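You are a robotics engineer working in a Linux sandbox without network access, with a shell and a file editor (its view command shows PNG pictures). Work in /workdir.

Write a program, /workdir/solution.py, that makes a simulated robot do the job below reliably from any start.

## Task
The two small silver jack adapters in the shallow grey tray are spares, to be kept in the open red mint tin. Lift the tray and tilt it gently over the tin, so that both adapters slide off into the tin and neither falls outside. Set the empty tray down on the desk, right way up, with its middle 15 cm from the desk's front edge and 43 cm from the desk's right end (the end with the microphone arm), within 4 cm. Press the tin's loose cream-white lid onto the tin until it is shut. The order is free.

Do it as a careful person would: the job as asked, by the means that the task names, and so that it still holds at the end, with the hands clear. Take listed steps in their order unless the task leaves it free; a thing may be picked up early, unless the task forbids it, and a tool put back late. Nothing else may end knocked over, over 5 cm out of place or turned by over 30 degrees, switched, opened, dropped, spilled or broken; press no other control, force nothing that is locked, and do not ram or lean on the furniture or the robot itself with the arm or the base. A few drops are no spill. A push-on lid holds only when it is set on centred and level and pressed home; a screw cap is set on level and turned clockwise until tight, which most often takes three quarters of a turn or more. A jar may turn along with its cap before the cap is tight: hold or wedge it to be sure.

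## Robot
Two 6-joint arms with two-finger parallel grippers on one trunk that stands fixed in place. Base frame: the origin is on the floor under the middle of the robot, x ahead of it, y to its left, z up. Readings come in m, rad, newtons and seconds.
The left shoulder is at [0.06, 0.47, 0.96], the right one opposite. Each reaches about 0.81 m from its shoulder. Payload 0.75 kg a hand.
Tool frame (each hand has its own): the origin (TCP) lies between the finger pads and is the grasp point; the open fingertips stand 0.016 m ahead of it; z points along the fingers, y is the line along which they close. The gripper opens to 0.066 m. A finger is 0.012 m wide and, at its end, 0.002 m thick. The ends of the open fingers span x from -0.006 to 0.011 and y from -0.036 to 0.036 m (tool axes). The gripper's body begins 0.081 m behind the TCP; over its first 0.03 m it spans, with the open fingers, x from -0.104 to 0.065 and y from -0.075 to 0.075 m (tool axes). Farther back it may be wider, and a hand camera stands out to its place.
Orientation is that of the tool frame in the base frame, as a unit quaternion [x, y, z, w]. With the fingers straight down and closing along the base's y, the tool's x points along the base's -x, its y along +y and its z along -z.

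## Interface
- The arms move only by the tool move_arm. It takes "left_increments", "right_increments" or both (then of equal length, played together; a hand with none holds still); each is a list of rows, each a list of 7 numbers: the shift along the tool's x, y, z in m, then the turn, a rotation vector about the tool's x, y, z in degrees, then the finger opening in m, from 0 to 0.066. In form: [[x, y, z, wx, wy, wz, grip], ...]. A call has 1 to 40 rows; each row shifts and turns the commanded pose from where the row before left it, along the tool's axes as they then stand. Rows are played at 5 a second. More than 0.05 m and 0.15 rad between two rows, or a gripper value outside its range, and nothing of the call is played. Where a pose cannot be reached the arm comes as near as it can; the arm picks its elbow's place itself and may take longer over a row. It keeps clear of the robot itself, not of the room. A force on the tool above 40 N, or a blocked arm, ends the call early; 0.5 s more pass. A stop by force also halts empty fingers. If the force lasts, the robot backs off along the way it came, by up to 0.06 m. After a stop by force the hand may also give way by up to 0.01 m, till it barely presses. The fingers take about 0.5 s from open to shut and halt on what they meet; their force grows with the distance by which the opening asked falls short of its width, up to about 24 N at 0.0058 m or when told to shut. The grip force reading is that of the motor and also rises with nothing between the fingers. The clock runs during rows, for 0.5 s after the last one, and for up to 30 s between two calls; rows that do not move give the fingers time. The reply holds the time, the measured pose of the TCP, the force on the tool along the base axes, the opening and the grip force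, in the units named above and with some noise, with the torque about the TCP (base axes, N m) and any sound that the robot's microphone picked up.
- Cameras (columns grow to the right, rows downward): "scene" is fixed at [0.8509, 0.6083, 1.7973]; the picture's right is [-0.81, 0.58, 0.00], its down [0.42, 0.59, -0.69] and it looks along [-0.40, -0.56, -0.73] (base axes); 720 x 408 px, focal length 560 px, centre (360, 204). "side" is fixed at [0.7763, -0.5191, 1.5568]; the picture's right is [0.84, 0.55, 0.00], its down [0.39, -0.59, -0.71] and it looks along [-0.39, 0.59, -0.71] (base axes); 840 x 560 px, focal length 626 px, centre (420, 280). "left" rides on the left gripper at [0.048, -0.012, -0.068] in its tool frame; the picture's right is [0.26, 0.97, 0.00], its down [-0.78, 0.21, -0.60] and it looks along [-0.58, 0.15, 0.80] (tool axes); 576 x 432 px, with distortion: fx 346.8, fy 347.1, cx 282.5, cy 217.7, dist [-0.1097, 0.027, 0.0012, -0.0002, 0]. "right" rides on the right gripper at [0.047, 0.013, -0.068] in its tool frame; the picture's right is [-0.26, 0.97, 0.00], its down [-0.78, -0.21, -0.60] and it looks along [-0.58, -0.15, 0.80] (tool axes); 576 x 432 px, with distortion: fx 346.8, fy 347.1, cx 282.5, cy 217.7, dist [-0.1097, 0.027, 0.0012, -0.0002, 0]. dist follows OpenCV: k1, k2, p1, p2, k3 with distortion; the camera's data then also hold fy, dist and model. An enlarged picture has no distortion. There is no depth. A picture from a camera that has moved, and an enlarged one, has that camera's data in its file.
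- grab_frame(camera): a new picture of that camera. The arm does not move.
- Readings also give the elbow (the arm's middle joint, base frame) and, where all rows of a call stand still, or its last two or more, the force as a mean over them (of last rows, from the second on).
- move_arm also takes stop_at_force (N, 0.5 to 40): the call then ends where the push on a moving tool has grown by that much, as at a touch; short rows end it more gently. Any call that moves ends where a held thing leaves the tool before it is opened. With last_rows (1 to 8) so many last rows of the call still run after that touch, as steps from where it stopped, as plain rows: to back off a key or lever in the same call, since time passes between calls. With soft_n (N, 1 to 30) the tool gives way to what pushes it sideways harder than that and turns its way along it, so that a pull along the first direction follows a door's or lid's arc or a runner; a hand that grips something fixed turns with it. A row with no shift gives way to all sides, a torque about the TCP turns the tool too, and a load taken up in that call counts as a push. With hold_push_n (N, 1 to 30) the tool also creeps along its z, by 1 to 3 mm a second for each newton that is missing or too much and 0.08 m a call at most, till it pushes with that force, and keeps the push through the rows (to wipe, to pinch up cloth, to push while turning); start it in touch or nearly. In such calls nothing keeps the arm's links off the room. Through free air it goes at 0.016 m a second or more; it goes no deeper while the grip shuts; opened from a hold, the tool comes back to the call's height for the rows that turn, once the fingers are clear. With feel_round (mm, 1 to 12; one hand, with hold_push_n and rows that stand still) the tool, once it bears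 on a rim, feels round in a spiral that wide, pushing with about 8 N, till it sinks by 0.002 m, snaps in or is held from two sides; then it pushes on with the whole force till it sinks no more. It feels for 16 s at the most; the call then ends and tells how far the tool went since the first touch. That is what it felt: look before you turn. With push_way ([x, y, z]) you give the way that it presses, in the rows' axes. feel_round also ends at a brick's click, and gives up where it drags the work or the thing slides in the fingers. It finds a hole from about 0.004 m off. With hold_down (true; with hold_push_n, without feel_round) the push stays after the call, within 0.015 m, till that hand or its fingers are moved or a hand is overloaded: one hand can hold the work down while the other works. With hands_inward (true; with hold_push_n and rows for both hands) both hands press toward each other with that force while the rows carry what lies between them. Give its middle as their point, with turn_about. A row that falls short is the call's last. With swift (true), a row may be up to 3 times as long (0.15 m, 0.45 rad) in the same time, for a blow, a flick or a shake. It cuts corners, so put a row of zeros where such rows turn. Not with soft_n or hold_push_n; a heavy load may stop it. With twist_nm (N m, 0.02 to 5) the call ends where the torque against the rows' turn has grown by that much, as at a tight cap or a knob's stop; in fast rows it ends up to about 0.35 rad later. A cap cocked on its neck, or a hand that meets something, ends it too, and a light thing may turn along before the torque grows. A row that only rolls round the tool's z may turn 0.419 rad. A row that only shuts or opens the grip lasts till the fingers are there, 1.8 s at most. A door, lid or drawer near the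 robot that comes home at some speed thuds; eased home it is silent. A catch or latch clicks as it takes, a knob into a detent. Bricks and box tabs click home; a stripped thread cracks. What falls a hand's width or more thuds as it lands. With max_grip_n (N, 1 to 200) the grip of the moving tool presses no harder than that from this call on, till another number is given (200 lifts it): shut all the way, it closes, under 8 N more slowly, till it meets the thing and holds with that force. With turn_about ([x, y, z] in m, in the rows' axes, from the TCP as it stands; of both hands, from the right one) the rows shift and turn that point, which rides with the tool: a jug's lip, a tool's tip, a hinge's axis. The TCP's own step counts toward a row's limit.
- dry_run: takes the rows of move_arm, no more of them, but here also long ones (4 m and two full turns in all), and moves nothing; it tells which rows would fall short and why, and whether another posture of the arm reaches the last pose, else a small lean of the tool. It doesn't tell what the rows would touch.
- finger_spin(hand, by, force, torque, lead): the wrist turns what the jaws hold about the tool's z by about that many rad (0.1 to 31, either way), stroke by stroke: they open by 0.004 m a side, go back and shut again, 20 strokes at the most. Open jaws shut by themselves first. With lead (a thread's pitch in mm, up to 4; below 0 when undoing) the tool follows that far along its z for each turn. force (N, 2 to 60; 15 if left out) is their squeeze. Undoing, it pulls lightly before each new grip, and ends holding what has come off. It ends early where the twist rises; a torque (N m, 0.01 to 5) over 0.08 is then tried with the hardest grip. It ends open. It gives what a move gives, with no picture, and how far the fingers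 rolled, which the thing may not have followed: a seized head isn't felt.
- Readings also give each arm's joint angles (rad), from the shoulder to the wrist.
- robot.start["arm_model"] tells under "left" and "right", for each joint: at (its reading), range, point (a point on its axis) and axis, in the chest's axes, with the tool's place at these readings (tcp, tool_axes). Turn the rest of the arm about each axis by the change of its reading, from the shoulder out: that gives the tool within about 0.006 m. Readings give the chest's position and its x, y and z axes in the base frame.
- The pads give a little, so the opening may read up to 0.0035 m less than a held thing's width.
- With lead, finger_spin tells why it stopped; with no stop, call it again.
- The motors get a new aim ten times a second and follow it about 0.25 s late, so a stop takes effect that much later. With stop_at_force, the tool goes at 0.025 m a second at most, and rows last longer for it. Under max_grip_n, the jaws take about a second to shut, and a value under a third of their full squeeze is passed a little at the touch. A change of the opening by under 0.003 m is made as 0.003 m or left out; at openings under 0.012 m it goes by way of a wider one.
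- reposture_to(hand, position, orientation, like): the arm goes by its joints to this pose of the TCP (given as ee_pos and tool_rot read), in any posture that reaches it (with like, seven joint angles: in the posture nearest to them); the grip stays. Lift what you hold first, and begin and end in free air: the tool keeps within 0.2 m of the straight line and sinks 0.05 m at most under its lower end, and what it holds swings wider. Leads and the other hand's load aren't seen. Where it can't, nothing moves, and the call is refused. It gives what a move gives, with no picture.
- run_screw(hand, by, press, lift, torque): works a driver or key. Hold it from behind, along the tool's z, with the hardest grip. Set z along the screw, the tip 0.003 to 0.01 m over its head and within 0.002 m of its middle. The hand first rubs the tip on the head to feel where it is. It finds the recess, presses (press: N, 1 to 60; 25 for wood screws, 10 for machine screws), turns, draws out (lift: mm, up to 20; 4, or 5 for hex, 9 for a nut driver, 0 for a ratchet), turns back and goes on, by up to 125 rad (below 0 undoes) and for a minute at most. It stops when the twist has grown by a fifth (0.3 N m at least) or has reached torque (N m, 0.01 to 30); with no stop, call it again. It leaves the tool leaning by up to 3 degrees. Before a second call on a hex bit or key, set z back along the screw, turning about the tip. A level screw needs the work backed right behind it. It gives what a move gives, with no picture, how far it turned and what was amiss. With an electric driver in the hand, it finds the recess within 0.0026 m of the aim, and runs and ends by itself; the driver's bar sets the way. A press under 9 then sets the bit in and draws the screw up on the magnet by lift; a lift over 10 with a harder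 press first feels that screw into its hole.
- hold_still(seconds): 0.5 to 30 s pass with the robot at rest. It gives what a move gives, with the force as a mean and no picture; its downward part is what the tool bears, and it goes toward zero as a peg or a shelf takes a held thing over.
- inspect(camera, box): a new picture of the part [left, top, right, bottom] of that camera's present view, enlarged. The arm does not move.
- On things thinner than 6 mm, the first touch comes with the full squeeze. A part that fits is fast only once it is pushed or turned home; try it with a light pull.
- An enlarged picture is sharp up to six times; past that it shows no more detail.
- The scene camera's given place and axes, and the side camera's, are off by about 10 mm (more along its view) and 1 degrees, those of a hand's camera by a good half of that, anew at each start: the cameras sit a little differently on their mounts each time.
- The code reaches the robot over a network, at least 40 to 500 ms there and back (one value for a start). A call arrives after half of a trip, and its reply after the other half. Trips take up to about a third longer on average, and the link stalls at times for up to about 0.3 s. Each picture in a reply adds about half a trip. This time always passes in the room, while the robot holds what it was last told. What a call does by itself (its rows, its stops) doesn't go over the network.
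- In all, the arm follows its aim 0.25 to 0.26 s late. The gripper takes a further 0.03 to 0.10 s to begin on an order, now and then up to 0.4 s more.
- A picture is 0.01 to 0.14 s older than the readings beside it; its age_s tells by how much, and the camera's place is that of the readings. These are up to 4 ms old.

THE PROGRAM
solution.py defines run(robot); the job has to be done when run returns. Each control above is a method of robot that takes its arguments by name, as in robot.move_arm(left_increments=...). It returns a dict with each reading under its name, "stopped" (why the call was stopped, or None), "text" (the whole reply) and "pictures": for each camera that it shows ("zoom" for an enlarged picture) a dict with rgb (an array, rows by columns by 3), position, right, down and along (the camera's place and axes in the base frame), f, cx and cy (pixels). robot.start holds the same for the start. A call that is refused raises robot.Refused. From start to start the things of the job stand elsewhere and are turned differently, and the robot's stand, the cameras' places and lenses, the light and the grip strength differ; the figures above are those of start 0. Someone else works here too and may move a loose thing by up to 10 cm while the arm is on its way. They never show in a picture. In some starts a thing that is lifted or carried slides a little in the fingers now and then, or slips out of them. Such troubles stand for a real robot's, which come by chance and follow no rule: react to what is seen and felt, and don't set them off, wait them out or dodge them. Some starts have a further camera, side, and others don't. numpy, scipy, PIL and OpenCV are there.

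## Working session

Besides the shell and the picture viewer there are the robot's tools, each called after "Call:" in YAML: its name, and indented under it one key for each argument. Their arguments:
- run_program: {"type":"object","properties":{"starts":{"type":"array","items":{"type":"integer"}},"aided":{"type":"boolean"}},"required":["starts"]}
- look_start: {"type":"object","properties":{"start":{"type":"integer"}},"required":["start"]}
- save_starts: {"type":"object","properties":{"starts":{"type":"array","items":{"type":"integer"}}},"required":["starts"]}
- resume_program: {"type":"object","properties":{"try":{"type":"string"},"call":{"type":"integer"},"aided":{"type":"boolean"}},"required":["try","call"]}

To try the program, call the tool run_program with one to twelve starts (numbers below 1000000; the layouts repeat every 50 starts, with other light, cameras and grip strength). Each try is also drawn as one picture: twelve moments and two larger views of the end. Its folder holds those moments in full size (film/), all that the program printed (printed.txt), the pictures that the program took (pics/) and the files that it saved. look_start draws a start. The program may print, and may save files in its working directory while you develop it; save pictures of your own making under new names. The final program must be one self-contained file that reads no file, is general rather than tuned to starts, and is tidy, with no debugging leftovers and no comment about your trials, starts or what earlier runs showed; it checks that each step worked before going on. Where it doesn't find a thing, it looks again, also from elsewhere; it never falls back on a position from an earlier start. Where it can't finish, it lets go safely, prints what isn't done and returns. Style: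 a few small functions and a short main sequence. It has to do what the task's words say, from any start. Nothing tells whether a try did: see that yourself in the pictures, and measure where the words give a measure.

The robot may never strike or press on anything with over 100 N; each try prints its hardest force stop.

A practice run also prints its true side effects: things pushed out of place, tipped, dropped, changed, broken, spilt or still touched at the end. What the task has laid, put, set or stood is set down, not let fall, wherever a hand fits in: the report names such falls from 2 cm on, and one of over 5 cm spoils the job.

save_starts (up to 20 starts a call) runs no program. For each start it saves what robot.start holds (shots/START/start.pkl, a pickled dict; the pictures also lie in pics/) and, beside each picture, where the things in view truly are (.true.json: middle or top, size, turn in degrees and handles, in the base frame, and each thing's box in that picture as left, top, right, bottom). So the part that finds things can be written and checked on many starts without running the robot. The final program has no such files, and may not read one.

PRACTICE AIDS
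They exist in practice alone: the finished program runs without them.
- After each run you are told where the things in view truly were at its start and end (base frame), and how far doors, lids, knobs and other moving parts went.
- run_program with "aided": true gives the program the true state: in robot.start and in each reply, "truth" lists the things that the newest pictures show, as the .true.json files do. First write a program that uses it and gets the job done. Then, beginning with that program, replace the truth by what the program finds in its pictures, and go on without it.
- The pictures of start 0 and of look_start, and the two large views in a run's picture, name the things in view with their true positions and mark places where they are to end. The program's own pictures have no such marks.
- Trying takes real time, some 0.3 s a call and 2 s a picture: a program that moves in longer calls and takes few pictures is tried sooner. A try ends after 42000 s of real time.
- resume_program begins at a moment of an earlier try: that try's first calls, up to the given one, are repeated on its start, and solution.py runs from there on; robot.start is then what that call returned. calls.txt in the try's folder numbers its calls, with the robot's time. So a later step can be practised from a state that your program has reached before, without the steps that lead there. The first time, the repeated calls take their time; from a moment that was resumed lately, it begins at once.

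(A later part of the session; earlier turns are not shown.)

```bash
cd /workdir && ls src && cat mk.sh && wc -l src/*.py && cat src/e_job.py
```

```text
a_geometry.py
b_vision.py
c_arm.py
d_steps.py
dev.py
e_job.py
exp10.py
exp11.py
exp12.py
exp13.py
exp14.py
exp15.py
exp16.py
exp17.py
exp18.py
exp19.py
exp20.py
exp21.py
exp22.py
exp23.py
exp5.py
exp6.py
exp7.py
exp8.py
exp9.py
log.py
tmp13.py
#!/bin/bash
cd /workdir; cat src/[a-z]_*.py > lib.py
if [ -n "$1" ]; then cat lib.py src/dev.py src/$1.py > solution.py; else cp lib.py solution.py; fi
cat lib.py src/dev.py > libdev.py
python3 -c "import solution"
   109 src/a_geometry.py
   361 src/b_vision.py
   274 src/c_arm.py
   188 src/d_steps.py
    33 src/dev.py
   421 src/e_job.py
    14 src/exp10.py
    12 src/exp11.py
    38 src/exp12.py
    14 src/exp13.py
     8 src/exp14.py
    14 src/exp15.py
    10 src/exp16.py
   107 src/exp17.py
    10 src/exp18.py
   112 src/exp19.py
    12 src/exp20.py
    10 src/exp21.py
     9 src/exp22.py
     3 src/exp23.py
    13 src/exp5.py
    10 src/exp6.py
    27 src/exp7.py
    28 src/exp8.py
    16 src/exp9.py
    93 src/log.py
   101 src/tmp13.py
  2047 total
# ---------------------------------------------------------------- the job

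TRAY_GOAL = shift(0.15, 0.43)  # from the desk's front right corner
TRAY_TURN = turn('z', 65)  # how the tray is turned at its goal
WORK = turn('z', 85)  # how the tin is turned while it is filled and shut
POUR_GRASP = pinch(-(TRAY.length - TRAY_WALL) / 2, 0, TRAY_FLOOR + 0.012, -90, -25)
# Views of the desk: its front edge's angle above the camera's axis, and the way from its end.
DESK_VIEWS = ((28, 0.25), (30, 0.23), (26, 0.25), (32, 0.21),
              (28, 0.21), (24, 0.29), (34, 0.23), (30, 0.3))
TILTS = (65, 70, 78, 86, 93, 100, 107, 114, 120)  # the tray's rim holds the adapters back till late
LEANS = (10, 20, 30, 40, 50)
WALLS = (0, 90, 180, 270)
# A grasp near the middle keeps a thing from swinging. One near its end reaches farther, and lets
# the camera see past it.
MIDDLE, END = 0.007, 0.02


def cross_grasp(back, z, flip, lean, skew=0):
    """A grasp across the tin or its lid, some way back from its middle."""
    return turn('z', flip) @ pinch(-back, 0, z, skew, lean)


def wall_grasp(shape, thickness, z, wall, flip, lean):
    """A pinch of the wall at the heading wall; on the tin past its middle, to clear the next."""
    across = shape.width if wall % 180 else shape.length
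    past = 0.008 * np.sign(flip) if shape is TIN else 0
    return turn('z', wall) @ pinch((across - thickness) / 2, past, z, flip, lean)


def tipped(angle):
    """The tray tilted toward its lip (the wall at +y), with that at y = 0 and its foot at z = 0."""
    tray = turn('x', -angle)
    low = apply(tray, TRAY.hulls[0])[:, 2].min()
    lip = apply(tray, (0, TRAY.width / 2 - TRAY_WALL, TRAY.height))
    return shift(0, -lip[1], -low) @ tray


def pouring(angle, along=None):
    """The tray's pose in the tin's frame, with the adapter that is due to leave over the opening.

    The one farther from the lip comes to lie on the other and leaves first.
    """
    first, second = along or (0, 0)
    x = first + (second - first) * np.interp(angle, (100, 114), (0.2, 0.8))
    gap = np.interp(angle, (65, 86), (0.032, 0.015))
    return shift(-x, -0.011, TIN.height + gap) @ tipped(angle)


def pour_way(tray, tin, angle):
    """The tray's way from the desk to above the tin; it stays level and low till it is near."""
    lip = tray @ inv(tipped(0))
    near = shift(-0.02, (tin - lip)[1, 3] - 0.15) @ lip
    return [LIFT @ tray, *(LIFT @ near @ tipped(a) for a in (0, angle / 2, angle)),
            shift(z=0.1) @ near @ tipped(angle), tin @ pouring(angle)]


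class Job(Handler):
    """The steps of the job. Each raises Trouble unless it worked, and may then be tried again."""

    def __init__(self, robot):
        super().__init__(robot)
        self.faults = Trouble, robot.Refused, ValueError, cv2.error  # a picture may be unusable
        self.goal = None  # the tray's
        self.along = None  # where the adapters were last seen in the tray
        self.tilted = False  # whether pouring has begun
        self.both_in = False  # whether both adapters have been seen in the tin

    @property
    def emptied(self):
        return self.tilted and self.along is None

    @property
    def lid_on_tin(self):
        return self.at['lid'][2, 3] > DESK + 0.03

    # ------------------------------------------------------------ finding the things

    def survey(self):
        """Calibrate the hands' cameras; find the tray and its goal, the lid and the tin."""
        for side, xs in (('right', (0.19, 0.23, 0.15)), ('left', (0.29, 0.25, 0.33))):
            self.arms[side].calibrate(hand(x, -0.21 * SIGN[side], 1.08, -20, 5) for x in xs)
        self.search(self.arms['right'], TRAY, 0.25, shift(0.45, -0.13, DESK) @ TRAY_TURN)
        self.goal = self.measure_desk()
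        self.front = shift(*self.goal[:3, 3]) @ shift(-0.15, 0.115)
        front, arm = self.front[0, 3], self.use('left')
        self.search(arm, LID, 0.2, shift(front + 0.1, 0.15, DESK))
        self.search(arm, TIN, 0.25, shift(front + 0.18, 0.05, DESK))
        self.examine(arm, LID)

    def view_desk(self, corner, pitch, aside, least, slack):
        """The tray and the desk's corner in one view, aimed by where the corner should be."""
        arm, x, y, height = self.use('right'), 0.1, corner[1, 3] + aside, 0.44
        ahead = height * np.tan(np.arctan2(corner[0, 3] - x, height) + np.radians(pitch))
        self.park(arm)
        arm.opening = 0
        arm.move(arm.aimed((x, y, DESK + height), (x + ahead, y, DESK)), rest=3)
        tray, picture = find(arm, TRAY, self.at['tray'], 0.14, least), arm.look()
        if abs(picture.height(tray) - picture.height(shift(z=DESK - 0.005))) > slack:
            raise Trouble('the tray is not seen at the height of the desk')
        return tray, desk_corner(picture, tray)

    def measure_desk(self):
        """The tray's goal, from two views of the desk that agree and a close one of the tray."""
        corner, ways = shift(-0.16, -0.54) @ self.at['tray'], []
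        for limits, view in product(((0.65, 0.013), (0.55, 0.022)), DESK_VIEWS):
            with suppress(Trouble):
                tray, corner = self.view_desk(corner, *view, *limits)
                way = (TRAY_GOAL - inv(corner) @ tray)[:2, 3]
                if any(norm(way - earlier) < 0.012 for earlier in ways):
                    return shift(*self.at['tray'][:2, 3] + way, DESK) @ TRAY_TURN
                self.examine_tray()
                ways.append(way)
        raise Trouble('the tray and the edges of the desk are not seen together')

    def examine_tray(self):
        """See from close by where the tray stands and what lies in it."""
        arm = self.use('right')
        T = facing(self.examine(arm, TRAY), TRAY_TURN)
        self.at['tray'] = facing(self.at['tray'], T)
        self.along = adapters_along(arm.look(TRAY, T, 0.005), T)

    # ------------------------------------------------------------ placing the tray and the tin

    def tray_plans(self):
        """Ways to take the tray to its goal; best by a short wall, where no adapter rolls."""
        way = [LIFT @ LIFT @ self.goal, self.goal]
        for lean, wall, flip in product((20, 35, 50), WALLS, (90, -90)):
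            grasp = wall_grasp(TRAY, TRAY_WALL, TRAY_FLOOR + 0.012, wall, flip, lean)
            yield Plan('right', grasp, TRAY_WALL, way, lean + wall % 180)

    def place_tray(self):
        """Shift the tray until it is seen at its goal."""
        for _ in range(4):
            self.examine_tray()
            miss = inv(self.goal) @ self.at['tray']
            if norm(miss[:2, 3]) < 0.022 and (self.emptied or abs(heading(miss)) < 12):
                return
            self.carry(TRAY, self.tray_plans, 0.01)
        raise Trouble('the tray does not get to its goal')

    def bother(self, tin):
        """How hard it is to fill and shut the tin at a pose: 0 at best, inf if impossible."""
        tin = facing(tin, WORK)
        lid = ON_TIN @ tin @ cross_grasp(END, 0.011, 180, 30)
        crowding = max(0.17 - apart(tin, self.at['tray']), 0.115 - apart(tin, self.at['lid']), 0)
        if abs(heading(tin) - heading(WORK)) > 12 or tin[0, 3] < 0.4 or crowding > 0.035:
            return np.inf
        return (600 * crowding + self.strain('left', LIFT @ lid, lid)
                + self.strain('right', *(tin @ pouring(a) @ POUR_GRASP for a in TILTS[1::4])))

    def tin_plans(self):
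        """Ways to take the tin, across it or else by a wall, to the place of least bother."""
        ys = sorted(np.arange(-0.1, 0.07, 0.01), key=abs)
        places = [shift(x, y, DESK) @ WORK for x in (0.43, 0.455) for y in ys]
        bother, work = min(((self.bother(T), T) for T in places), key=lambda pair: pair[0])
        goals = work, work @ turn('z', 180)
        for skew, lean, side, goal in product((0, 12, -12), LEANS, SIGN, goals):
            way, cost = [LIFT @ goal, goal], lean + 2 * abs(skew) + bother
            for back, flip in product((MIDDLE, END), (0, 180)):
                grasp = cross_grasp(back, 0.052, flip, lean, skew)
                yield Plan(side, grasp, TIN.width, way, cost + 20 * (back == END))
            for wall, flip in product(WALLS, (90 + skew, -90 + skew)):
                grasp = wall_grasp(TIN, TIN_WALL, 0.062, wall, flip, lean)
                yield Plan(side, grasp, TIN_WALL, way, cost + 60)

    def ready_tin(self):
        """Bring the tin to where both arms reach it well."""
        for _ in range(4):
            if self.bother(self.at['tin']) < 25:
                self.examine(self.use('left'), TIN)
                if self.bother(self.at['tin']) < 25 and self.choose(LID, self.lid_plans()):
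                    return
            self.carry(TIN, self.tin_plans)
        raise Trouble('the tin does not get to a good place')

    # ------------------------------------------------------------ pouring

    def pour_plans(self):
        """The one way to take the tray for pouring."""
        tray, tin = self.at['tray'], facing(self.at['tin'], WORK)
        return [Plan('right', POUR_GRASP, TRAY_WALL, pour_way(tray, tin, TILTS[0]))]

    def pour(self):
        """Tilt the tray over the tin and set it down again."""
        self.ready_tin()
        arm, tin = self.use('right'), facing(self.at['tin'], WORK)
        arm.move(arm.viewpoint(tin @ shift(z=TIN.height / 2)), rest=2)
        tin = level(find(arm, TIN, tin, 0.06))
        _, home = self.take(TRAY, self.pour_plans)
        self.tilted = True
        tin, grasp = self.tilt_tray(home, shift(z=(home - tin)[2, 3] + 0.01) @ tin)
        tin = shift(z=0.02) @ tin
        way = tin @ pouring(TILTS[-1], self.along), *pour_way(home, tin, 90)[::-1]
        arm.follow(*(T @ grasp for T in way))
        arm.put(home @ grasp)

    def adapter_plans(self, place):
        """Ways to take an adapter from the desk to a place."""
        for lean, flip, goal in product(LEANS[:3], (0, 180), (place, place @ turn('z', 180))):
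            grasp = turn('z', flip) @ pinch(0, 0, 0.011, 0, lean)
            yield Plan('right', grasp, ADAPTER.width, [LIFT @ goal, goal], lean)

    def gather(self):
        """Lay adapters that have fallen on the desk back into the tray, side by side."""
        arm = self.use('right')
        for _ in range(2):
            try:
                self.search(arm, ADAPTER, 0.25, self.at['tray'], self.at['tin'])
                self.examine(arm, ADAPTER)
            except Trouble:
                return
            self.examine_tray()
            place = self.at['tray'] @ shift(np.clip(np.mean(self.along or 0), -0.04, 0.04))
            self.carry(ADAPTER, partial(self.adapter_plans, place))

    def fill_tin(self):
        """Pour until both adapters are seen in the tin, or none is left on the tray or the desk."""
        if self.tilted:
            self.gather()
            self.place_tray()  # that frees an adapter which leans on it
            self.gather()
        self.place_tray()
        if not self.emptied:
            self.pour()
            self.examine_tray()
            self.both_in = self.emptied and self.look_into_tin()
            if not self.both_in:
                raise Trouble('the adapters are not both seen in the tin')

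    def watch_tin(self, angle):
        """The tin as the left camera sees it from where a tray with that tilt is not edge-on."""
        arm, near = self.arms['left'], facing(self.at['tin'], WORK)
        eye = (0.24, 0.15, 0.24) if angle < 90 else (0.19, 0.2, 0.21)
        arm.move(arm.aimed(apply(near, eye), apply(near, (0, -0.025, 0.155))), rest=2)
        tin = find(arm, TIN, near, 0.05)
        if apart(tin, near) > 0.03:
            raise Trouble('the tin has been moved')
        return tin

    def tilt_tray(self, home, tin):
        """Tilt the held tray step by step, each time until the left camera sees it in its place.

        Returns the tin's pose and the grasp on the tray as they then hold for the right arm.
        """
        arm, grasp = self.arms['right'], POUR_GRASP
        self.watch_tin(TILTS[0])
        arm.lift()
        arm.follow(*(T @ grasp for T in pour_way(home, tin, TILTS[0])[1:]))
        for angle in TILTS:
            aim, span = pouring(angle, self.along), 0.03 if angle < 75 else 0.015
            for tolerance in (0.008, 0.01, 0.012, 0.015):
                arm.nudge(tin @ aim @ grasp, speed=0.05 if angle < 80 else 0.025)
                arm.settle(tin @ aim @ grasp, within=0.003)
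                seen = self.watch_tin(angle)
                guess = seen @ inv(tin) @ arm.pose @ inv(grasp)
                tray = inv(seen) @ sight(self.arms['left'], TILTED_TRAY, guess, 0.3, span,
                                         turns=(-10, 0, 10, 20), axis='x')
                tin = shift(*(arm.pose - tin @ tray @ grasp)[:3, 3]) @ tin
                grasp = inv(tin @ tray) @ arm.pose
                if norm((tray - aim)[:3, 3]) < tolerance:
                    break
            else:
                raise Trouble('the tray does not get to its place over the tin')
        return tin, grasp

    def look_into_tin(self):
        """Whether both adapters are seen in the tin from straight above."""
        tin = self.at['tin']
        arm, yaw = (self.use('right'), 0) if tin[1, 3] < 0.02 else (self.use('left'), 180)
        view, both = arm.viewpoint(tin @ shift(z=TIN.height / 2)), False
        arm.opening = OPEN
        arm.move(view, rest=0)
        for aside in (0, 0.01, -0.01):
            camera = shift(*tin[:3, 3] + (aside, 0, 0.22)) @ turn('z', yaw) @ turn('x', 180)
            above = camera @ inv(arm.mount)
            if not both and stretch(arm.side, view, above) < np.inf:
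                arm.move(above)
                arm.settle(above, 0.004, 0.01)
                arm.move(rest=2)
                with suppress(Trouble):
                    tin = sight(arm, TIN, tin, 0.5, 0.025)
                    both = holds_two(arm.look(TIN, tin), tin)
        arm.move(view, rest=0)
        return both

    # ------------------------------------------------------------ shutting the tin

    def lid_plans(self):
        """Ways to take the lid, from the desk or from the tin, to above the tin."""
        above = LIFT @ (self.at['lid'] if self.lid_on_tin else ON_TIN @ self.at['tin'])
        risen = shift(z=(above - self.at['lid'])[2, 3]) @ self.at['lid']
        for lean, flip in product(LEANS, (0, 180)):
            goal = facing(above, WORK) @ turn('z', 180 + flip)
            yield Plan('left', cross_grasp(END, 0.011, flip, lean), LID.width, [risen, goal], lean)

    def set_lid(self, plan, T):
        """Set the held lid on the tin, steered by the camera's view of both. Returns its pose."""
        arm, sunk = self.arms['left'], shift(z=(T - self.at['lid'])[2, 3])
        grasp = inv(sight(arm, HELD_LID, arm.pose @ inv(plan.grasp), 0.3, 0.008)) @ arm.pose
        tin, span = sunk @ plan.way[-1] @ inv(LIFT @ ON_TIN), 0.025
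        backed_off = tin @ ON_TIN @ shift(z=0.008) @ grasp @ shift(z=-0.02)
        arm.follow(sunk @ plan.way[0] @ grasp, backed_off)
        for _ in range(5):
            arm.move(rest=2)
            lid = sight(arm, HELD_LID, arm.pose @ inv(grasp), 0.3, 0.006)
            tin = sight(arm, SHADED_TIN, tin, 0.4, span, hidden=apply(lid, AROUND_LID))
            grasp, span = inv(lid) @ arm.pose, 0.008
            goal = tin @ ON_TIN @ shift(z=0.016) @ grasp
            miss = inv(goal @ inv(grasp)) @ lid
            if norm(miss[:2, 3]) < 0.0012 and miss[2, 3] < 0.006 and abs(heading(miss)) < 1.5:
                break
            arm.settle(goal, 0.001, 0.004)
        self.note(TIN, facing(tin, self.at['tin']), self.at['tin'])
        self.at['lid'] = ON_TIN @ self.at['tin']
        goal = shift(0, 0.001, -0.016) @ goal  # the arm creeps outward as it sinks
        return arm.put(goal, within=0.0015) @ inv(grasp)

    def press_lid(self, lid):
        """Press on the lid's middle with the shut fingers."""
        arm = self.arms['left']
        arm.set_fingers(0)
        top = shift(*lid[:3, 3]) @ pinch(0, 0, LID.height + 0.011, -55, 25)
        arm.touch_down(top)
        arm.press()
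        arm.settle(LIFT @ top, 0.005, 0.008)

    def shut_tin(self):
        """Set the lid on the tin and press until it snaps; one that lifts the tin is shut."""
        if not self.lid_on_tin:
            self.ready_tin()
            self.both_in = self.both_in or self.look_into_tin()
        self.homes.setdefault('tin', ('left', self.at['tin']))
        plan, T = self.take(LID, self.lid_plans)
        arm = self.arms['left']
        standing = arm.look()
        arm.lift()
        self.ear.shut = self.lid_on_tin and red_unchanged(standing, arm.look()) > 0.8
        if self.ear.shut:
            arm.put(T @ plan.grasp)
        else:
            self.press_lid(self.set_lid(plan, T))
        if not self.ear.shut:
            raise Trouble('the lid is not heard to snap home')

    def return_plans(self, seen):
        """Ways to take the shut tin to its first place, or else a little short of it or turned.

        Failing those, the tin is only turned the way it stood, so that it can be grasped anew.
        """
        home = ON_TIN @ reread(self.homes['tin'][1], seen, self.at['lid'])
        swing = heading(inv(self.at['lid']) @ home)
        for side in SIGN:
            inward = (shoulder(side) - home[:3, 3])[:2]
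            goals = [(shift(*short * inward / norm(inward)) @ home @ turn('z', angle),
                      2000 * short + 3 * abs(angle))
                     for short in (0, 0.012, 0.024, 0.034) for angle in (0, 10, -10, 20, -20)]
            goals += [(self.at['lid'] @ turn('z', swing / parts), 250 * parts)
                      for parts in (1, 2) if abs(swing) > 25 * parts]
            for (goal, cost), back, flip, lean in product(goals, (MIDDLE, END), (0, 180), LEANS):
                grasp = cross_grasp(back, 0.0001 * (lean - 30), flip, lean)  # on the lid's sides
                cost += lean + 20 * (back == END)
                yield Plan(side, grasp, LID.width, [LIFT @ goal, goal], cost)

    def tin_at_home(self, distance, angle):
        """Whether the shut tin stands near its first place, for the arm that saw it there."""
        side, home = self.homes['tin']
        self.examine(self.use(side), LID)
        miss = inv(ON_TIN @ home) @ facing(self.at['lid'], home)
        return norm(miss[:3, 3]) < distance and abs(heading(miss)) < angle

    def return_tin(self):
        """Put the shut tin back where it stood, or as near to that as an arm reaches."""
        for limits in ((0.02, 12), (0.042, 25), (0.042, 25), (0.048, 28)):
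            if not self.ear.shut:
                self.shut_tin()
            if self.tin_at_home(*limits):
                return
            self.carry(LID, partial(self.return_plans, self.at['lid']), 0.015)
        raise Trouble('the tin does not get back to its place')

    # ------------------------------------------------------------ trouble

    def attempt(self, step, tries=10):
        """Do a step; after trouble, let go safely and try it anew."""
        for _ in range(tries):
            try:
                step()
                return True
            except self.faults as trouble:
                print(f'Trouble: {trouble}.')
                self.clear()
        return False

    def clear(self):
        """Free both hands and take them off the desk."""
        for arm in self.arms.values():
            for _ in range(3):
                with suppress(*self.faults):
                    arm.let_go()
                    self.park(arm)
                    break


def run(robot):
    job = Job(robot)
    steps = [(job.survey, 'finding the things'),
             (job.fill_tin, 'pouring the adapters into the tin'),
             (job.place_tray, 'setting the tray down at its goal'),
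             (job.shut_tin, 'shutting the tin'),
             (job.return_tin, 'putting the tin back with its lid shut')]
    try:
        while steps and job.attempt(steps[0][0]):
            steps.pop(0)
    finally:
        job.clear()
    if steps:
        print(f'Not done: {", ".join(name for _, name in steps)}.')
    elif job.both_in:
        print('The job is done.')
    else:
        print('All steps are done, but the adapters could not both be made out in the tin.')
```

```bash
cd /workdir && cat src/d_steps.py
```

```text
# ---------------------------------------------------------------- handling things

DESK = 0.8  # the height of its top, roughly; each grasp and each setting down feels for it
ON_TIN = shift(z=TIN.height)
PARK = {'left': hand(0.24, 0.3, 1.02, -40, 10), 'right': hand(0.22, -0.28, 0.97, 40, 15)}
HAND_BODY = np.array([*product((-0.04, 0.04), (-0.075, 0.075), (-0.081, -0.11)),
                      *product((-0.104, 0.07), (-0.04, 0.04), (-0.07, -0.13))])
# The microphone hangs here, as seen from the front edge of the desk (Handler.front).
MICROPHONE = np.linspace((0.175, -0.16, 0.378), (0.208, -0.078, 0.455), 5)
# The views of a search: how far the camera and its aim are shifted toward the other arm's side.
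SEARCH_VIEWS = (0, 0), (0, 0.12), (-0.1, 0), (0, -0.12), (0.06, 0)
# A way to move a thing: the arm, its pose in the thing's frame, the width between its fingers,
# the poses that the thing is to pass, and a cost for ranking.
Plan = namedtuple('Plan', 'side grasp width way cost', defaults=[0])


def sight(arm, shape, guess, least, span=0.02, **options):
    """A thing's pose from an enlarged picture of the place where it should be."""
    T, seen = fit(arm.look(shape, guess, span + 0.01), shape, guess, span, **options)
    if seen < least:
        raise Trouble(f'the {shape.name} is not seen where it should be')
    return T


def find(arm, shape, near, radius, least=0.55):
    """A thing's pose, if it stands upright within a radius of near and in the camera's view."""
    picture = arm.look()
    if shape is ADAPTER:
        return spot_adapter(picture, near, radius)
    turns = range(0, 180, 10) if shape is TIN else (-5, 0, 5)
    for guess in (*spots(picture, shape, near, radius), near):
        wary = shape is LID and apart(guess, near) > 0.035  # other things are white too
        with suppress(Trouble):
            T = sight(arm, shape, guess, 0.72 if wary else least, 0.025, turns=turns, shown=1)
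            standing = tilt(T) < 15 and abs((T - near)[2, 3]) < 0.05
            if standing and (not wary or reddish_below(arm.look(LID, T, 0.035), T)):
                return facing(T, near)
    raise Trouble(f'the {shape.name} is not seen standing near its place')


def close_in(arm, shape, T, grasp):
    """Lower the open fingers round a tall thing, after a last look. Returns the pose it saw."""
    above = shift(z=0.03) @ grasp
    arm.settle(T @ above, height=0.006)
    arm.move(rest=2)
    with suppress(Trouble):
        T = sight(arm, shape, T, 0.5, 0.006, sway=0.02)
    arm.low = True
    arm.settle(T @ above, height=0.006)
    arm.settle(T @ grasp)
    if (arm.pose - T @ grasp)[2, 3] > 0.01:
        raise Trouble(f'a finger has landed on the {shape.name}')
    return T


class Handler:
    """Finds, grasps and carries things with the two arms."""

    def __init__(self, robot):
        self.ear = Ear()
        self.arms = {side: Arm(robot, side, self.ear) for side in SIGN}
        self.at = {}  # where each thing was last seen
        self.homes = {}  # which arm first took each thing, and from where
        self.front = frame()  # on the desk's front edge, once that has been measured

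    def note(self, shape, T, like):
        """Keep a seen pose, set level at the height of another."""
        self.at[shape.name] = shift(z=(like - T)[2, 3]) @ level(T)

    def park(self, arm):
        """Take an empty hand up and back, beside the desk's things."""
        if not np.allclose(arm.command, PARK[arm.side]):
            arm.opening = OPEN
            if arm.command[2, 3] < 0.92:
                arm.move(arm.viewpoint(shift(*arm.command[:2, 3], DESK + 0.02)), rest=0)
            arm.move(PARK[arm.side])

    def use(self, side):
        """An arm, once the other one is out of its way."""
        self.park(self.arms['left' if side == 'right' else 'right'])
        return self.arms[side]

    def search(self, arm, shape, radius, *places):
        """Look for a thing round some places, from above the robot and from several sides."""
        arm.opening, sign = OPEN, SIGN[arm.side]
        for (aside, pan), near in product(SEARCH_VIEWS, places):
            eye = 0.12, sign * (min(sign * near[1, 3], -0.07) + aside), 1.15
            arm.move(arm.aimed(eye, near[:3, 3] + (0, sign * pan, 0)), rest=2)
            with suppress(Trouble):
                T = find(arm, shape, near, radius)
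                if T[0, 3] > self.front[0, 3] - 0.015:  # else it is something below the desk
                    return self.note(shape, T, near)
        raise Trouble(f'the {shape.name} is not found')

    def examine(self, arm, shape):
        """A thing's pose as an arm sees it from close by; it is searched for if it is gone."""
        arm.opening = OPEN
        for _ in range(3):
            near = self.at[shape.name]
            arm.move(arm.viewpoint(near @ shift(z=shape.height / 2)), rest=2)
            try:
                T = find(arm, shape, near, 0.14)
            except Trouble:
                on_tin = [ON_TIN @ self.at['tin']] if shape is LID else []
                self.search(arm, shape, 0.25, shift(z=DESK - near[2, 3]) @ near, *on_tin)
                continue
            self.note(shape, T, near)
            if apart(T, near) < 0.05:
                return T
        raise Trouble(f'the {shape.name} is not seen from close by')

    def strain(self, side, *poses):
        """Like stretch, and inf too if the arm would meet the desk, its shelf or its gear."""
        x, y, z = np.vstack([apply(inv(self.front) @ T, HAND_BODY) for T in poses]).T
        floor = np.select([x > 0.378, y > 0.43, x > 0.28], [0.18, 0.095, 0.06], 0.03)
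        limb = np.vstack([forearm(side, T) for T in poses])
        gap = cdist(limb, apply(self.front, MICROPHONE)).min()
        if np.any(z < floor) or gap < 0.085:
            return np.inf
        return stretch(side, *poses) + 1000 * (max(x.max() - 0.355, 0) + max(0.1 - gap, 0))

    def grazes_tin(self, T):
        """Whether the hand's body comes close to the tin at a tool pose."""
        x, y, z = apply(inv(self.at['tin']) @ T, HAND_BODY).T
        return np.any((np.hypot(x, y) < 0.055) & (z < TIN.height + 0.02))

    def choose(self, shape, plans):
        """The easiest of the plans, or None if none can be carried out."""
        T, best, least = self.at[shape.name], None, np.inf
        for plan in sorted(plans, key=lambda plan: plan.cost):
            if plan.cost < least:
                poses = [P @ plan.grasp for P in (T, LIFT @ T, *plan.way)]
                view = self.arms[plan.side].viewpoint(T)
                cost = (plan.cost + 200 * self.grazes_tin(poses[0])
                        + 2 * self.strain(plan.side, view, hover(poses[0]), *poses))
                if cost < least:
                    best, least = plan, cost
        return best

    def confirm(self, shape, plans):
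        """An arm's easiest plan once it has seen the thing from close by, and the pose it saw."""
        first = self.choose(shape, plans()) or next(iter(plans()))
        for side in dict.fromkeys(plan.side for plan in (first, *plans())):
            T = self.examine(self.use(side), shape)
            plan = self.choose(shape, (plan for plan in plans() if plan.side == side))
            if plan:
                return plan, T
        raise Trouble(f'the {shape.name} is out of reach')

    def take(self, shape, plans):
        """Grasp a thing by the easiest plan. Returns that and the pose it was seen in."""
        plan, T = self.confirm(shape, plans)
        arm = self.arms[plan.side]
        arm.opening = min(plan.width + 0.028, OPEN)
        if shape is ADAPTER:
            arm.move(hover(T @ plan.grasp) @ shift(0.03), rest=2)
            with suppress(Trouble):
                T = find(arm, shape, T, 0.03)
        else:
            arm.move(hover(T @ plan.grasp), rest=2)
            T = sight(arm, shape, T, 0.35, 0.015, sway=0.02)
        if (self.at[shape.name] @ plan.grasp)[2, 3] < DESK + 0.04:
            arm.touch_down(shift(z=DESK - T[2, 3]) @ T @ plan.grasp)
            T = shift(z=(arm.pose - T @ plan.grasp)[2, 3]) @ T
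        else:
            T = close_in(arm, shape, T, plan.grasp)
        arm.grip(plan.width)
        self.homes.setdefault(shape.name, (plan.side, self.at[shape.name]))
        return plan, T

    def carry(self, shape, plans, height=0.025):
        """Move a thing low over the desk. If it slips out, it is looked for below the hand."""
        plan, T = self.take(shape, plans)
        arm, start, goal = self.arms[plan.side], self.at[shape.name], plan.way[-1]
        T = shift(*(goal - T)[:2, 3]) @ T @ turn('z', heading(goal) - heading(start))
        end = shift(z=height) @ T @ plan.grasp
        try:
            arm.lift(height)
            slack = between(arm.pose, end, 0.015)[0]  # or the tool rises till the shoulder follows
            arm.follow(slack, end)
            arm.put(T @ plan.grasp)
        except Trouble:
            if not arm.holding:
                self.note(shape, arm.pose @ inv(plan.grasp), start)
            raise
        self.at[shape.name] = goal
```

```bash
cd /workdir && cat src/c_arm.py && cat src/a_geometry.py
```

```text
# ---------------------------------------------------------------- moving an arm

OPEN = 0.066
LIFT = shift(z=0.025)  # things are carried low, so that a slip does no harm
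SIGN = {'left': -1, 'right': 1}
STRAIGHT = 49  # the elbow's angle below which the arm is hard to steer
# How far at least each joint's command leads it while its angle falls, and while it rises.
FRICTION = np.array([[-0.05, -1.7, -0.3, 0, -0.1, 0], [0.1, 0.5, 0.3, 0, 0.1, 0]])


def shoulder(side):
    return np.array([0.06, -0.47 * SIGN[side], 0.96])


def tool_pose(side, q):
    """The tool pose of six joint angles."""
    return (shift(*shoulder(side)) @ turn('z', q[0]) @ turn('y', q[1]) @ shift(0.0596, 0, 0.3)
            @ turn('y', q[2]) @ shift(z=0.3) @ turn('z', q[3]) @ turn('y', q[4])
            @ turn('z', q[5]) @ shift(z=0.2))


def joint_angles(side, T):
    """The joint angles of a tool pose, with the elbow up and the wrist bent down."""
    wrist = apply(T, (0, 0, -0.2)) - shoulder(side)
    upper, offset = np.hypot(0.0596, 0.3), np.arctan2(0.0596, 0.3)
    bend = np.arccos(np.clip((wrist @ wrist - upper ** 2 - 0.09) / (0.6 * upper), -1, 1))
    lift = (np.arctan2(norm(wrist[:2]), wrist[2]) - offset
            - np.arctan2(0.3 * np.sin(bend), upper + 0.3 * np.cos(bend)))
    arm = np.degrees([np.arctan2(wrist[1], wrist[0]), lift, bend + offset])
    M = (turn('z', arm[0]) @ turn('y', arm[1] + arm[2])).T @ T
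    return np.r_[arm, np.degrees([np.arctan2(M[1, 2], M[0, 2]), np.arccos(np.clip(M[2, 2], -1, 1)),
                                  np.arctan2(M[2, 1], -M[2, 0])])]


def forearm(side, T):
    """Points along the forearm and the wrist at a tool pose."""
    q = joint_angles(side, T)
    elbow = apply(turn('z', q[0]) @ turn('y', q[1]), (0.0596, 0, 0.3)) + shoulder(side)
    wrist, palm = apply(T, [(0, 0, -0.2), (0, 0, -0.1)])
    return np.r_[np.linspace(elbow, wrist, 12), np.linspace(wrist, palm, 4)]


def stretch(side, *poses):
    """A cost for a straight elbow on a way through the poses; inf if they are out of range."""
    way = [poses[0]] + [T for A, B in zip(poses, poses[1:]) for T in between(A, B, 0.04)]
    q = np.array([joint_angles(side, T) for T in way])
    inside = (q > [-160, -95, 37, -160, 14, -160]) & (q < [160, 66, 170, 160, 120, 160])
    if inside.all() and np.all(np.abs(np.diff(q, axis=0)) < 60):
        return max(62 - q[:, 2].min(), 0) + 3 * max(STRAIGHT - q[:, 2].min(), 0)
    return np.inf


class Ear:
    """Follows the lid by its sounds: it snaps home and pops loose."""

    def __init__(self):
        self.shut = False

    def listen(self, reading):
        for sound in re.findall('snap|pop', reading['text'].partition('heard:')[2]):
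            self.shut = sound == 'snap'


class Arm:
    """One arm with its gripper and its camera."""

    def __init__(self, robot, side, ear):
        self.robot, self.side, self.ear, self.reading = robot, side, ear, robot.start
        self.command, self.opening = self.pose, OPEN
        self.trail = []  # the poses through which the held thing has been carried
        self.low = False  # whether the fingers are down among the things
        self.lens = Picture(robot.start['pictures'][side])
        self.mount = self.given_mount = inv(self.pose) @ self.lens.pose

    @property
    def pose(self):
        return frame(Rotation.from_quat(self.reading[self.side + '_tool_rot']).as_matrix(),
                     self.reading[self.side + '_ee_pos'])

    @property
    def width(self):
        return self.reading[self.side + '_width']

    @property
    def push(self):
        """The upward force on the tool."""
        return self.reading[self.side + '_contact_force'][2]

    @property
    def joints(self):
        return joint_angles(self.side, self.pose)

    @property
    def lag(self):
        """How far each joint trails its command; the shoulder's lag grows as the tool rests."""
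        return joint_angles(self.side, self.command) - self.joints

    @property
    def holding(self):
        return bool(self.trail) and self.width > 0.001

    def play(self, way, rest):
        """Command the poses of a way, then rest for some rows. Returns why it stopped early."""
        rows, shut = [], self.ear.shut
        for T in way:
            step, self.command = inv(self.command) @ T, T
            rows.append([*step[:3, 3], *np.degrees(rotation_vector(step)), self.opening])
        rows = np.array(rows + [[0] * 6 + [self.opening]] * rest).tolist()
        for k in range(0, len(rows), 40):
            self.reading = self.robot.move_arm(**{self.side + '_increments': rows[k:k + 40]})
            self.ear.listen(self.reading)
            if self.reading['stopped']:
                self.command = self.pose
                return self.reading['stopped']
            if 'out of reach' in self.reading['text']:
                self.anchor()
                break
        return 'made the lid pop loose' if shut and not self.ear.shut else None

    def anchor(self):
        """Command the present pose anew, since the robot has cut a move short."""
        self.command, side = self.pose, self.side
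        with suppress(self.robot.Refused):
            self.reading = self.robot.reposture_to(
                hand=side, position=self.reading[side + '_ee_pos'],
                orientation=self.reading[side + '_tool_rot'],
                like=self.reading[side + '_joint angles'])

    def move(self, goal=None, speed=0.12, rest=1):
        """Move in a straight line. With a straight elbow, friction alone can read as a blow."""
        for _ in range(3):
            stop = self.play([] if goal is None else between(self.command, goal, speed / 5), rest)
            if not stop:
                return
            if 'force' not in stop or self.joints[2] > STRAIGHT:
                break
        raise Trouble(f'the {self.side} arm has {stop}')

    def nudge(self, goal, speed=0.06):
        """Move to a goal nearby, commanding beyond it what the joints lose to sag and friction."""
        aim, lag = joint_angles(self.side, goal), self.lag
        lag = np.where(aim < self.joints - 0.12, np.minimum(lag, FRICTION[0]), lag)
        lag = np.where(aim > self.joints + 0.12, np.maximum(lag, FRICTION[1]), lag)
        self.move(tool_pose(self.side, aim + lag), speed=speed, rest=0)

    def follow(self, *poses):
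        """Carry what the hand holds through the poses, and remember them for the way back."""
        for pose in poses:
            self.nudge(pose, speed=0.08)
            self.trail.append(pose)

    def settle(self, goal, within=0.0015, height=0.003):
        """Nudge the tool until it is read at the goal, or bears on something above it."""
        for _ in range(6):
            rise = (goal - self.pose)[2, 3]
            if (apart(goal, self.pose) < within and abs(rise) < height
                    and norm(rotation_vector(inv(self.pose) @ goal)) < 0.01 + 7 * within):
                break
            if rise < 0 and self.lag[1] > 2:
                break
            self.nudge(goal)

    def sink(self, line, step):
        """Nudge the tool a step down the vertical through a pose. Returns how far it went."""
        height = self.pose[2, 3]
        self.nudge(shift(z=height - step - line[2, 3]) @ line)
        return height - self.pose[2, 3]

    def touch_down(self, goal, within=0.0015):
        """Come down on a goal whose height is roughly known, until the tool rests lightly."""
        self.low, sunk = True, []
        self.settle(shift(z=0.017) @ goal, within, height=0.005)
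        while self.pose[2, 3] > goal[2, 3] - 0.03 and len(sunk) < 20:
            sunk.append(self.sink(goal, 0.004))
            early = max((self.pose - goal)[2, 3] - 0.006, 0)  # friction stalls it too
            stalled = len(sunk) > 1 and sum(sunk[-2:]) < 0.003 and self.lag[1] > 1.15 + 60 * early
            if stalled or self.push > 22:
                eased = self.joints + self.lag * 0.8 / max(self.lag[1], 0.8)
                return self.move(tool_pose(self.side, eased), rest=0)
        raise Trouble(f'the {self.side} hand feels nothing to rest on')

    def press(self):
        """Push straight down on what the tool rests on; less hard once that has snapped home."""
        command, pose = self.command, self.pose
        with suppress(Trouble):  # a stop by force is a full press too
            for _ in range(10):
                if self.push < (20 if self.ear.shut else 32):
                    self.sink(pose, 0.008)
            self.move(rest=2)
            self.move(command, speed=0.06, rest=0)

    def set_fingers(self, opening):
        self.opening = opening
        self.move(rest=4)

    def grip(self, width):
        """Shut the fingers on a thing of a known width."""
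        self.low = True
        self.set_fingers(0)
        if self.width > width + 0.002:  # a finger sticks on what it rests on
            self.nudge(shift(z=0.002) @ self.pose)
            self.move(rest=4)
        if not 0.88 * width - 0.001 < self.width < 1.08 * width + 0.003:
            raise Trouble(f'the {self.side} hand has missed its grasp')
        self.trail = [self.pose]

    def lift(self, height=0.025):
        self.settle(shift(z=height) @ self.pose, within=0.005, height=0.005)
        self.move()

    def put(self, goal, within=0.004):
        """Set down what the hand holds and withdraw. Returns the pose in which it let go."""
        self.touch_down(goal, within)
        rest, self.trail = self.pose, []
        self.set_fingers(min(self.width + 0.025, OPEN))
        self.settle(shift(z=0.03) @ rest, within=0.004, height=0.008)
        self.move(hover(rest))
        self.low = False
        return rest

    def let_go(self):
        """Take what the hand holds back the way it came and set it down; lift an empty hand."""
        if self.holding:
            for pose in [self.pose, *self.trail[::-1]]:
                self.nudge(LIFT @ pose, speed=0.08)
            self.put(self.trail[0])
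        elif self.low and self.pose[2, 3] < 0.95:
            self.set_fingers(min(self.width + 0.025, OPEN))
            self.nudge(hover(inv(LIFT) @ self.pose if self.trail else self.pose))
        self.trail, self.low = [], False

    def look(self, shape=None, at=None, margin=0.02):
        """A picture from the hand's camera: all of its view, or enlarged on a shape at a pose."""
        if shape is None:
            data = self.robot.grab_frame(camera=self.side)['pictures'][self.side]
        else:
            self.lens.pose = self.pose @ self.mount
            pixels, size = self.lens.project(apply(at, shape.hulls[0])), self.lens.rgb.shape[1::-1]
            half = (np.ptp(pixels, axis=0) / 2 + margin * self.lens.scale(at)) / size
            half = np.multiply(size, np.clip(half.max(), 0.09, 0.5))
            middle = np.clip((pixels.min(0) + pixels.max(0)) / 2, half, size - half)
            box = [int(x) for x in (*(middle - half), *(middle + half))]
            data = self.robot.inspect(camera=self.side, box=box)['pictures']['zoom']
        picture = Picture(data)
        picture.pose = picture.pose @ inv(self.given_mount) @ self.mount
        return picture

    def calibrate(self, poses):
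        """Find how the camera truly sits on the hand, from the open fingers in its picture."""
        self.opening = OPEN
        for pose in poses:
            self.move(pose, rest=2)
            picture = self.look()
            tool, seen = fit_fingers(picture, self.pose, self.width)
            if seen > 0.7:
                self.mount = inv(tool) @ picture.pose
                return
        raise Trouble(f'the {self.side} camera does not make out its fingers')

    def viewpoint(self, T):
        """The pose from which the camera sees a thing from close by, clear of the fingers."""
        x, y, _ = T[:3, 3] - shoulder(self.side)
        lean = np.interp(np.hypot(x, y), (0.66, 0.78), (20, 35))
        tool = hand(0, 0, 0, np.degrees(np.arctan2(y, x)), lean)
        return shift(*(T[:3, 3] - apply(tool @ self.mount, (0, -0.035, 0.24)))) @ tool

    def aimed(self, eye, target):
        """The pose that puts the camera at eye, with the target in the middle of its picture."""
        x, y, z = np.subtract(target, eye)
        camera = (shift(*eye) @ turn('z', np.degrees(np.arctan2(y, x)))
                  @ turn('y', np.degrees(np.arctan2(np.hypot(x, y), z))) @ turn('z', 90))
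        return camera @ inv(self.mount)


"""Pour two jack adapters from a tray into a tin, set the tray down and shut the tin.

The arms' readings are some degrees off, so each grasp, the pouring and the lid are steered by
what the hands' cameras see of the things themselves. The main sequence is run, at the end.

Poses are 4 x 4 matrices in the base frame, lengths are in metres and angles in degrees.
A thing's frame lies in the middle of its underside, with x along its length.
"""
import re
from collections import namedtuple
from contextlib import suppress
from functools import partial
from itertools import product

import cv2
import numpy as np
from numpy.linalg import inv, norm
from scipy.ndimage import binary_opening, gaussian_filter1d
from scipy.spatial.distance import cdist
from scipy.spatial.transform import Rotation


class Trouble(Exception):
    """A step did not work."""


# ---------------------------------------------------------------- poses

def frame(rotation=np.eye(3), position=(0, 0, 0)):
    T = np.eye(4)
    T[:3, :3], T[:3, 3] = rotation, position
    return T


def shift(x=0.0, y=0.0, z=0.0):
    return frame(position=(x, y, z))


def turn(axis, degrees):
    i, j = {'x': (1, 2), 'y': (2, 0), 'z': (0, 1)}[axis]
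    c, s, T = np.cos(np.radians(degrees)), np.sin(np.radians(degrees)), np.eye(4)
    T[i, i], T[i, j], T[j, i], T[j, j] = c, -s, s, c
    return T


def twist(vector):
    """The pose of a shift and a rotation vector (rad), given as six numbers."""
    return frame(Rotation.from_rotvec(vector[3:]).as_matrix(), vector[:3])


def apply(T, points):
    return np.asarray(points) @ T[:3, :3].T + T[:3, 3]


def rotation_vector(T):
    return Rotation.from_matrix(T[:3, :3]).as_rotvec()


def heading(T):
    return np.degrees(np.arctan2(T[1, 0], T[0, 0]))


def tilt(T):
    return np.degrees(np.arccos(min(T[2, 2], 1)))


def level(T):
    """A pose with its tilt taken out."""
    return shift(*T[:3, 3]) @ turn('z', heading(T))


def apart(A, B):
    """The level distance between two poses."""
    return norm((A - B)[:2, 3])


def facing(T, like):
    """T or T turned by half a turn, whichever heads more like the other pose."""
    return T if T[:2, 0] @ like[:2, 0] >= 0 else T @ turn('z', 180)


def reread(goal, before, now):
    """A goal shifted by the gap between two readings of a thing, unless that has been moved."""
    return shift(*(now - before)[:3, 3]) @ goal if apart(before, now) < 0.045 else goal


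def hand(x, y, z, yaw=0, lean=0):
    """A tool pose with the fingers down, their tips leaning toward the heading yaw."""
    return shift(x, y, z) @ turn('z', yaw) @ turn('y', 180 - lean)


def pinch(x, y, z, yaw, lean):
    """Like hand, for the point between the pads' ends."""
    return hand(x, y, z, yaw, lean) @ shift(z=-0.012)


def hover(T):
    """The tool pose from which a grasp is begun and to which the hand withdraws."""
    return shift(z=0.035) @ T @ shift(z=-0.02)


def between(A, B, stride):
    """Poses from A (left out) to B, at most a stride apart; a radian counts as 0.22 m."""
    way, swing = (B - A)[:3, 3], rotation_vector(inv(A) @ B)
    count = int(max(norm(way), 0.22 * norm(swing)) / stride) + 1
    return [shift(*way * t) @ A @ twist(np.r_[0, 0, 0, swing * t])
            for t in np.arange(1, count + 1) / count]
```

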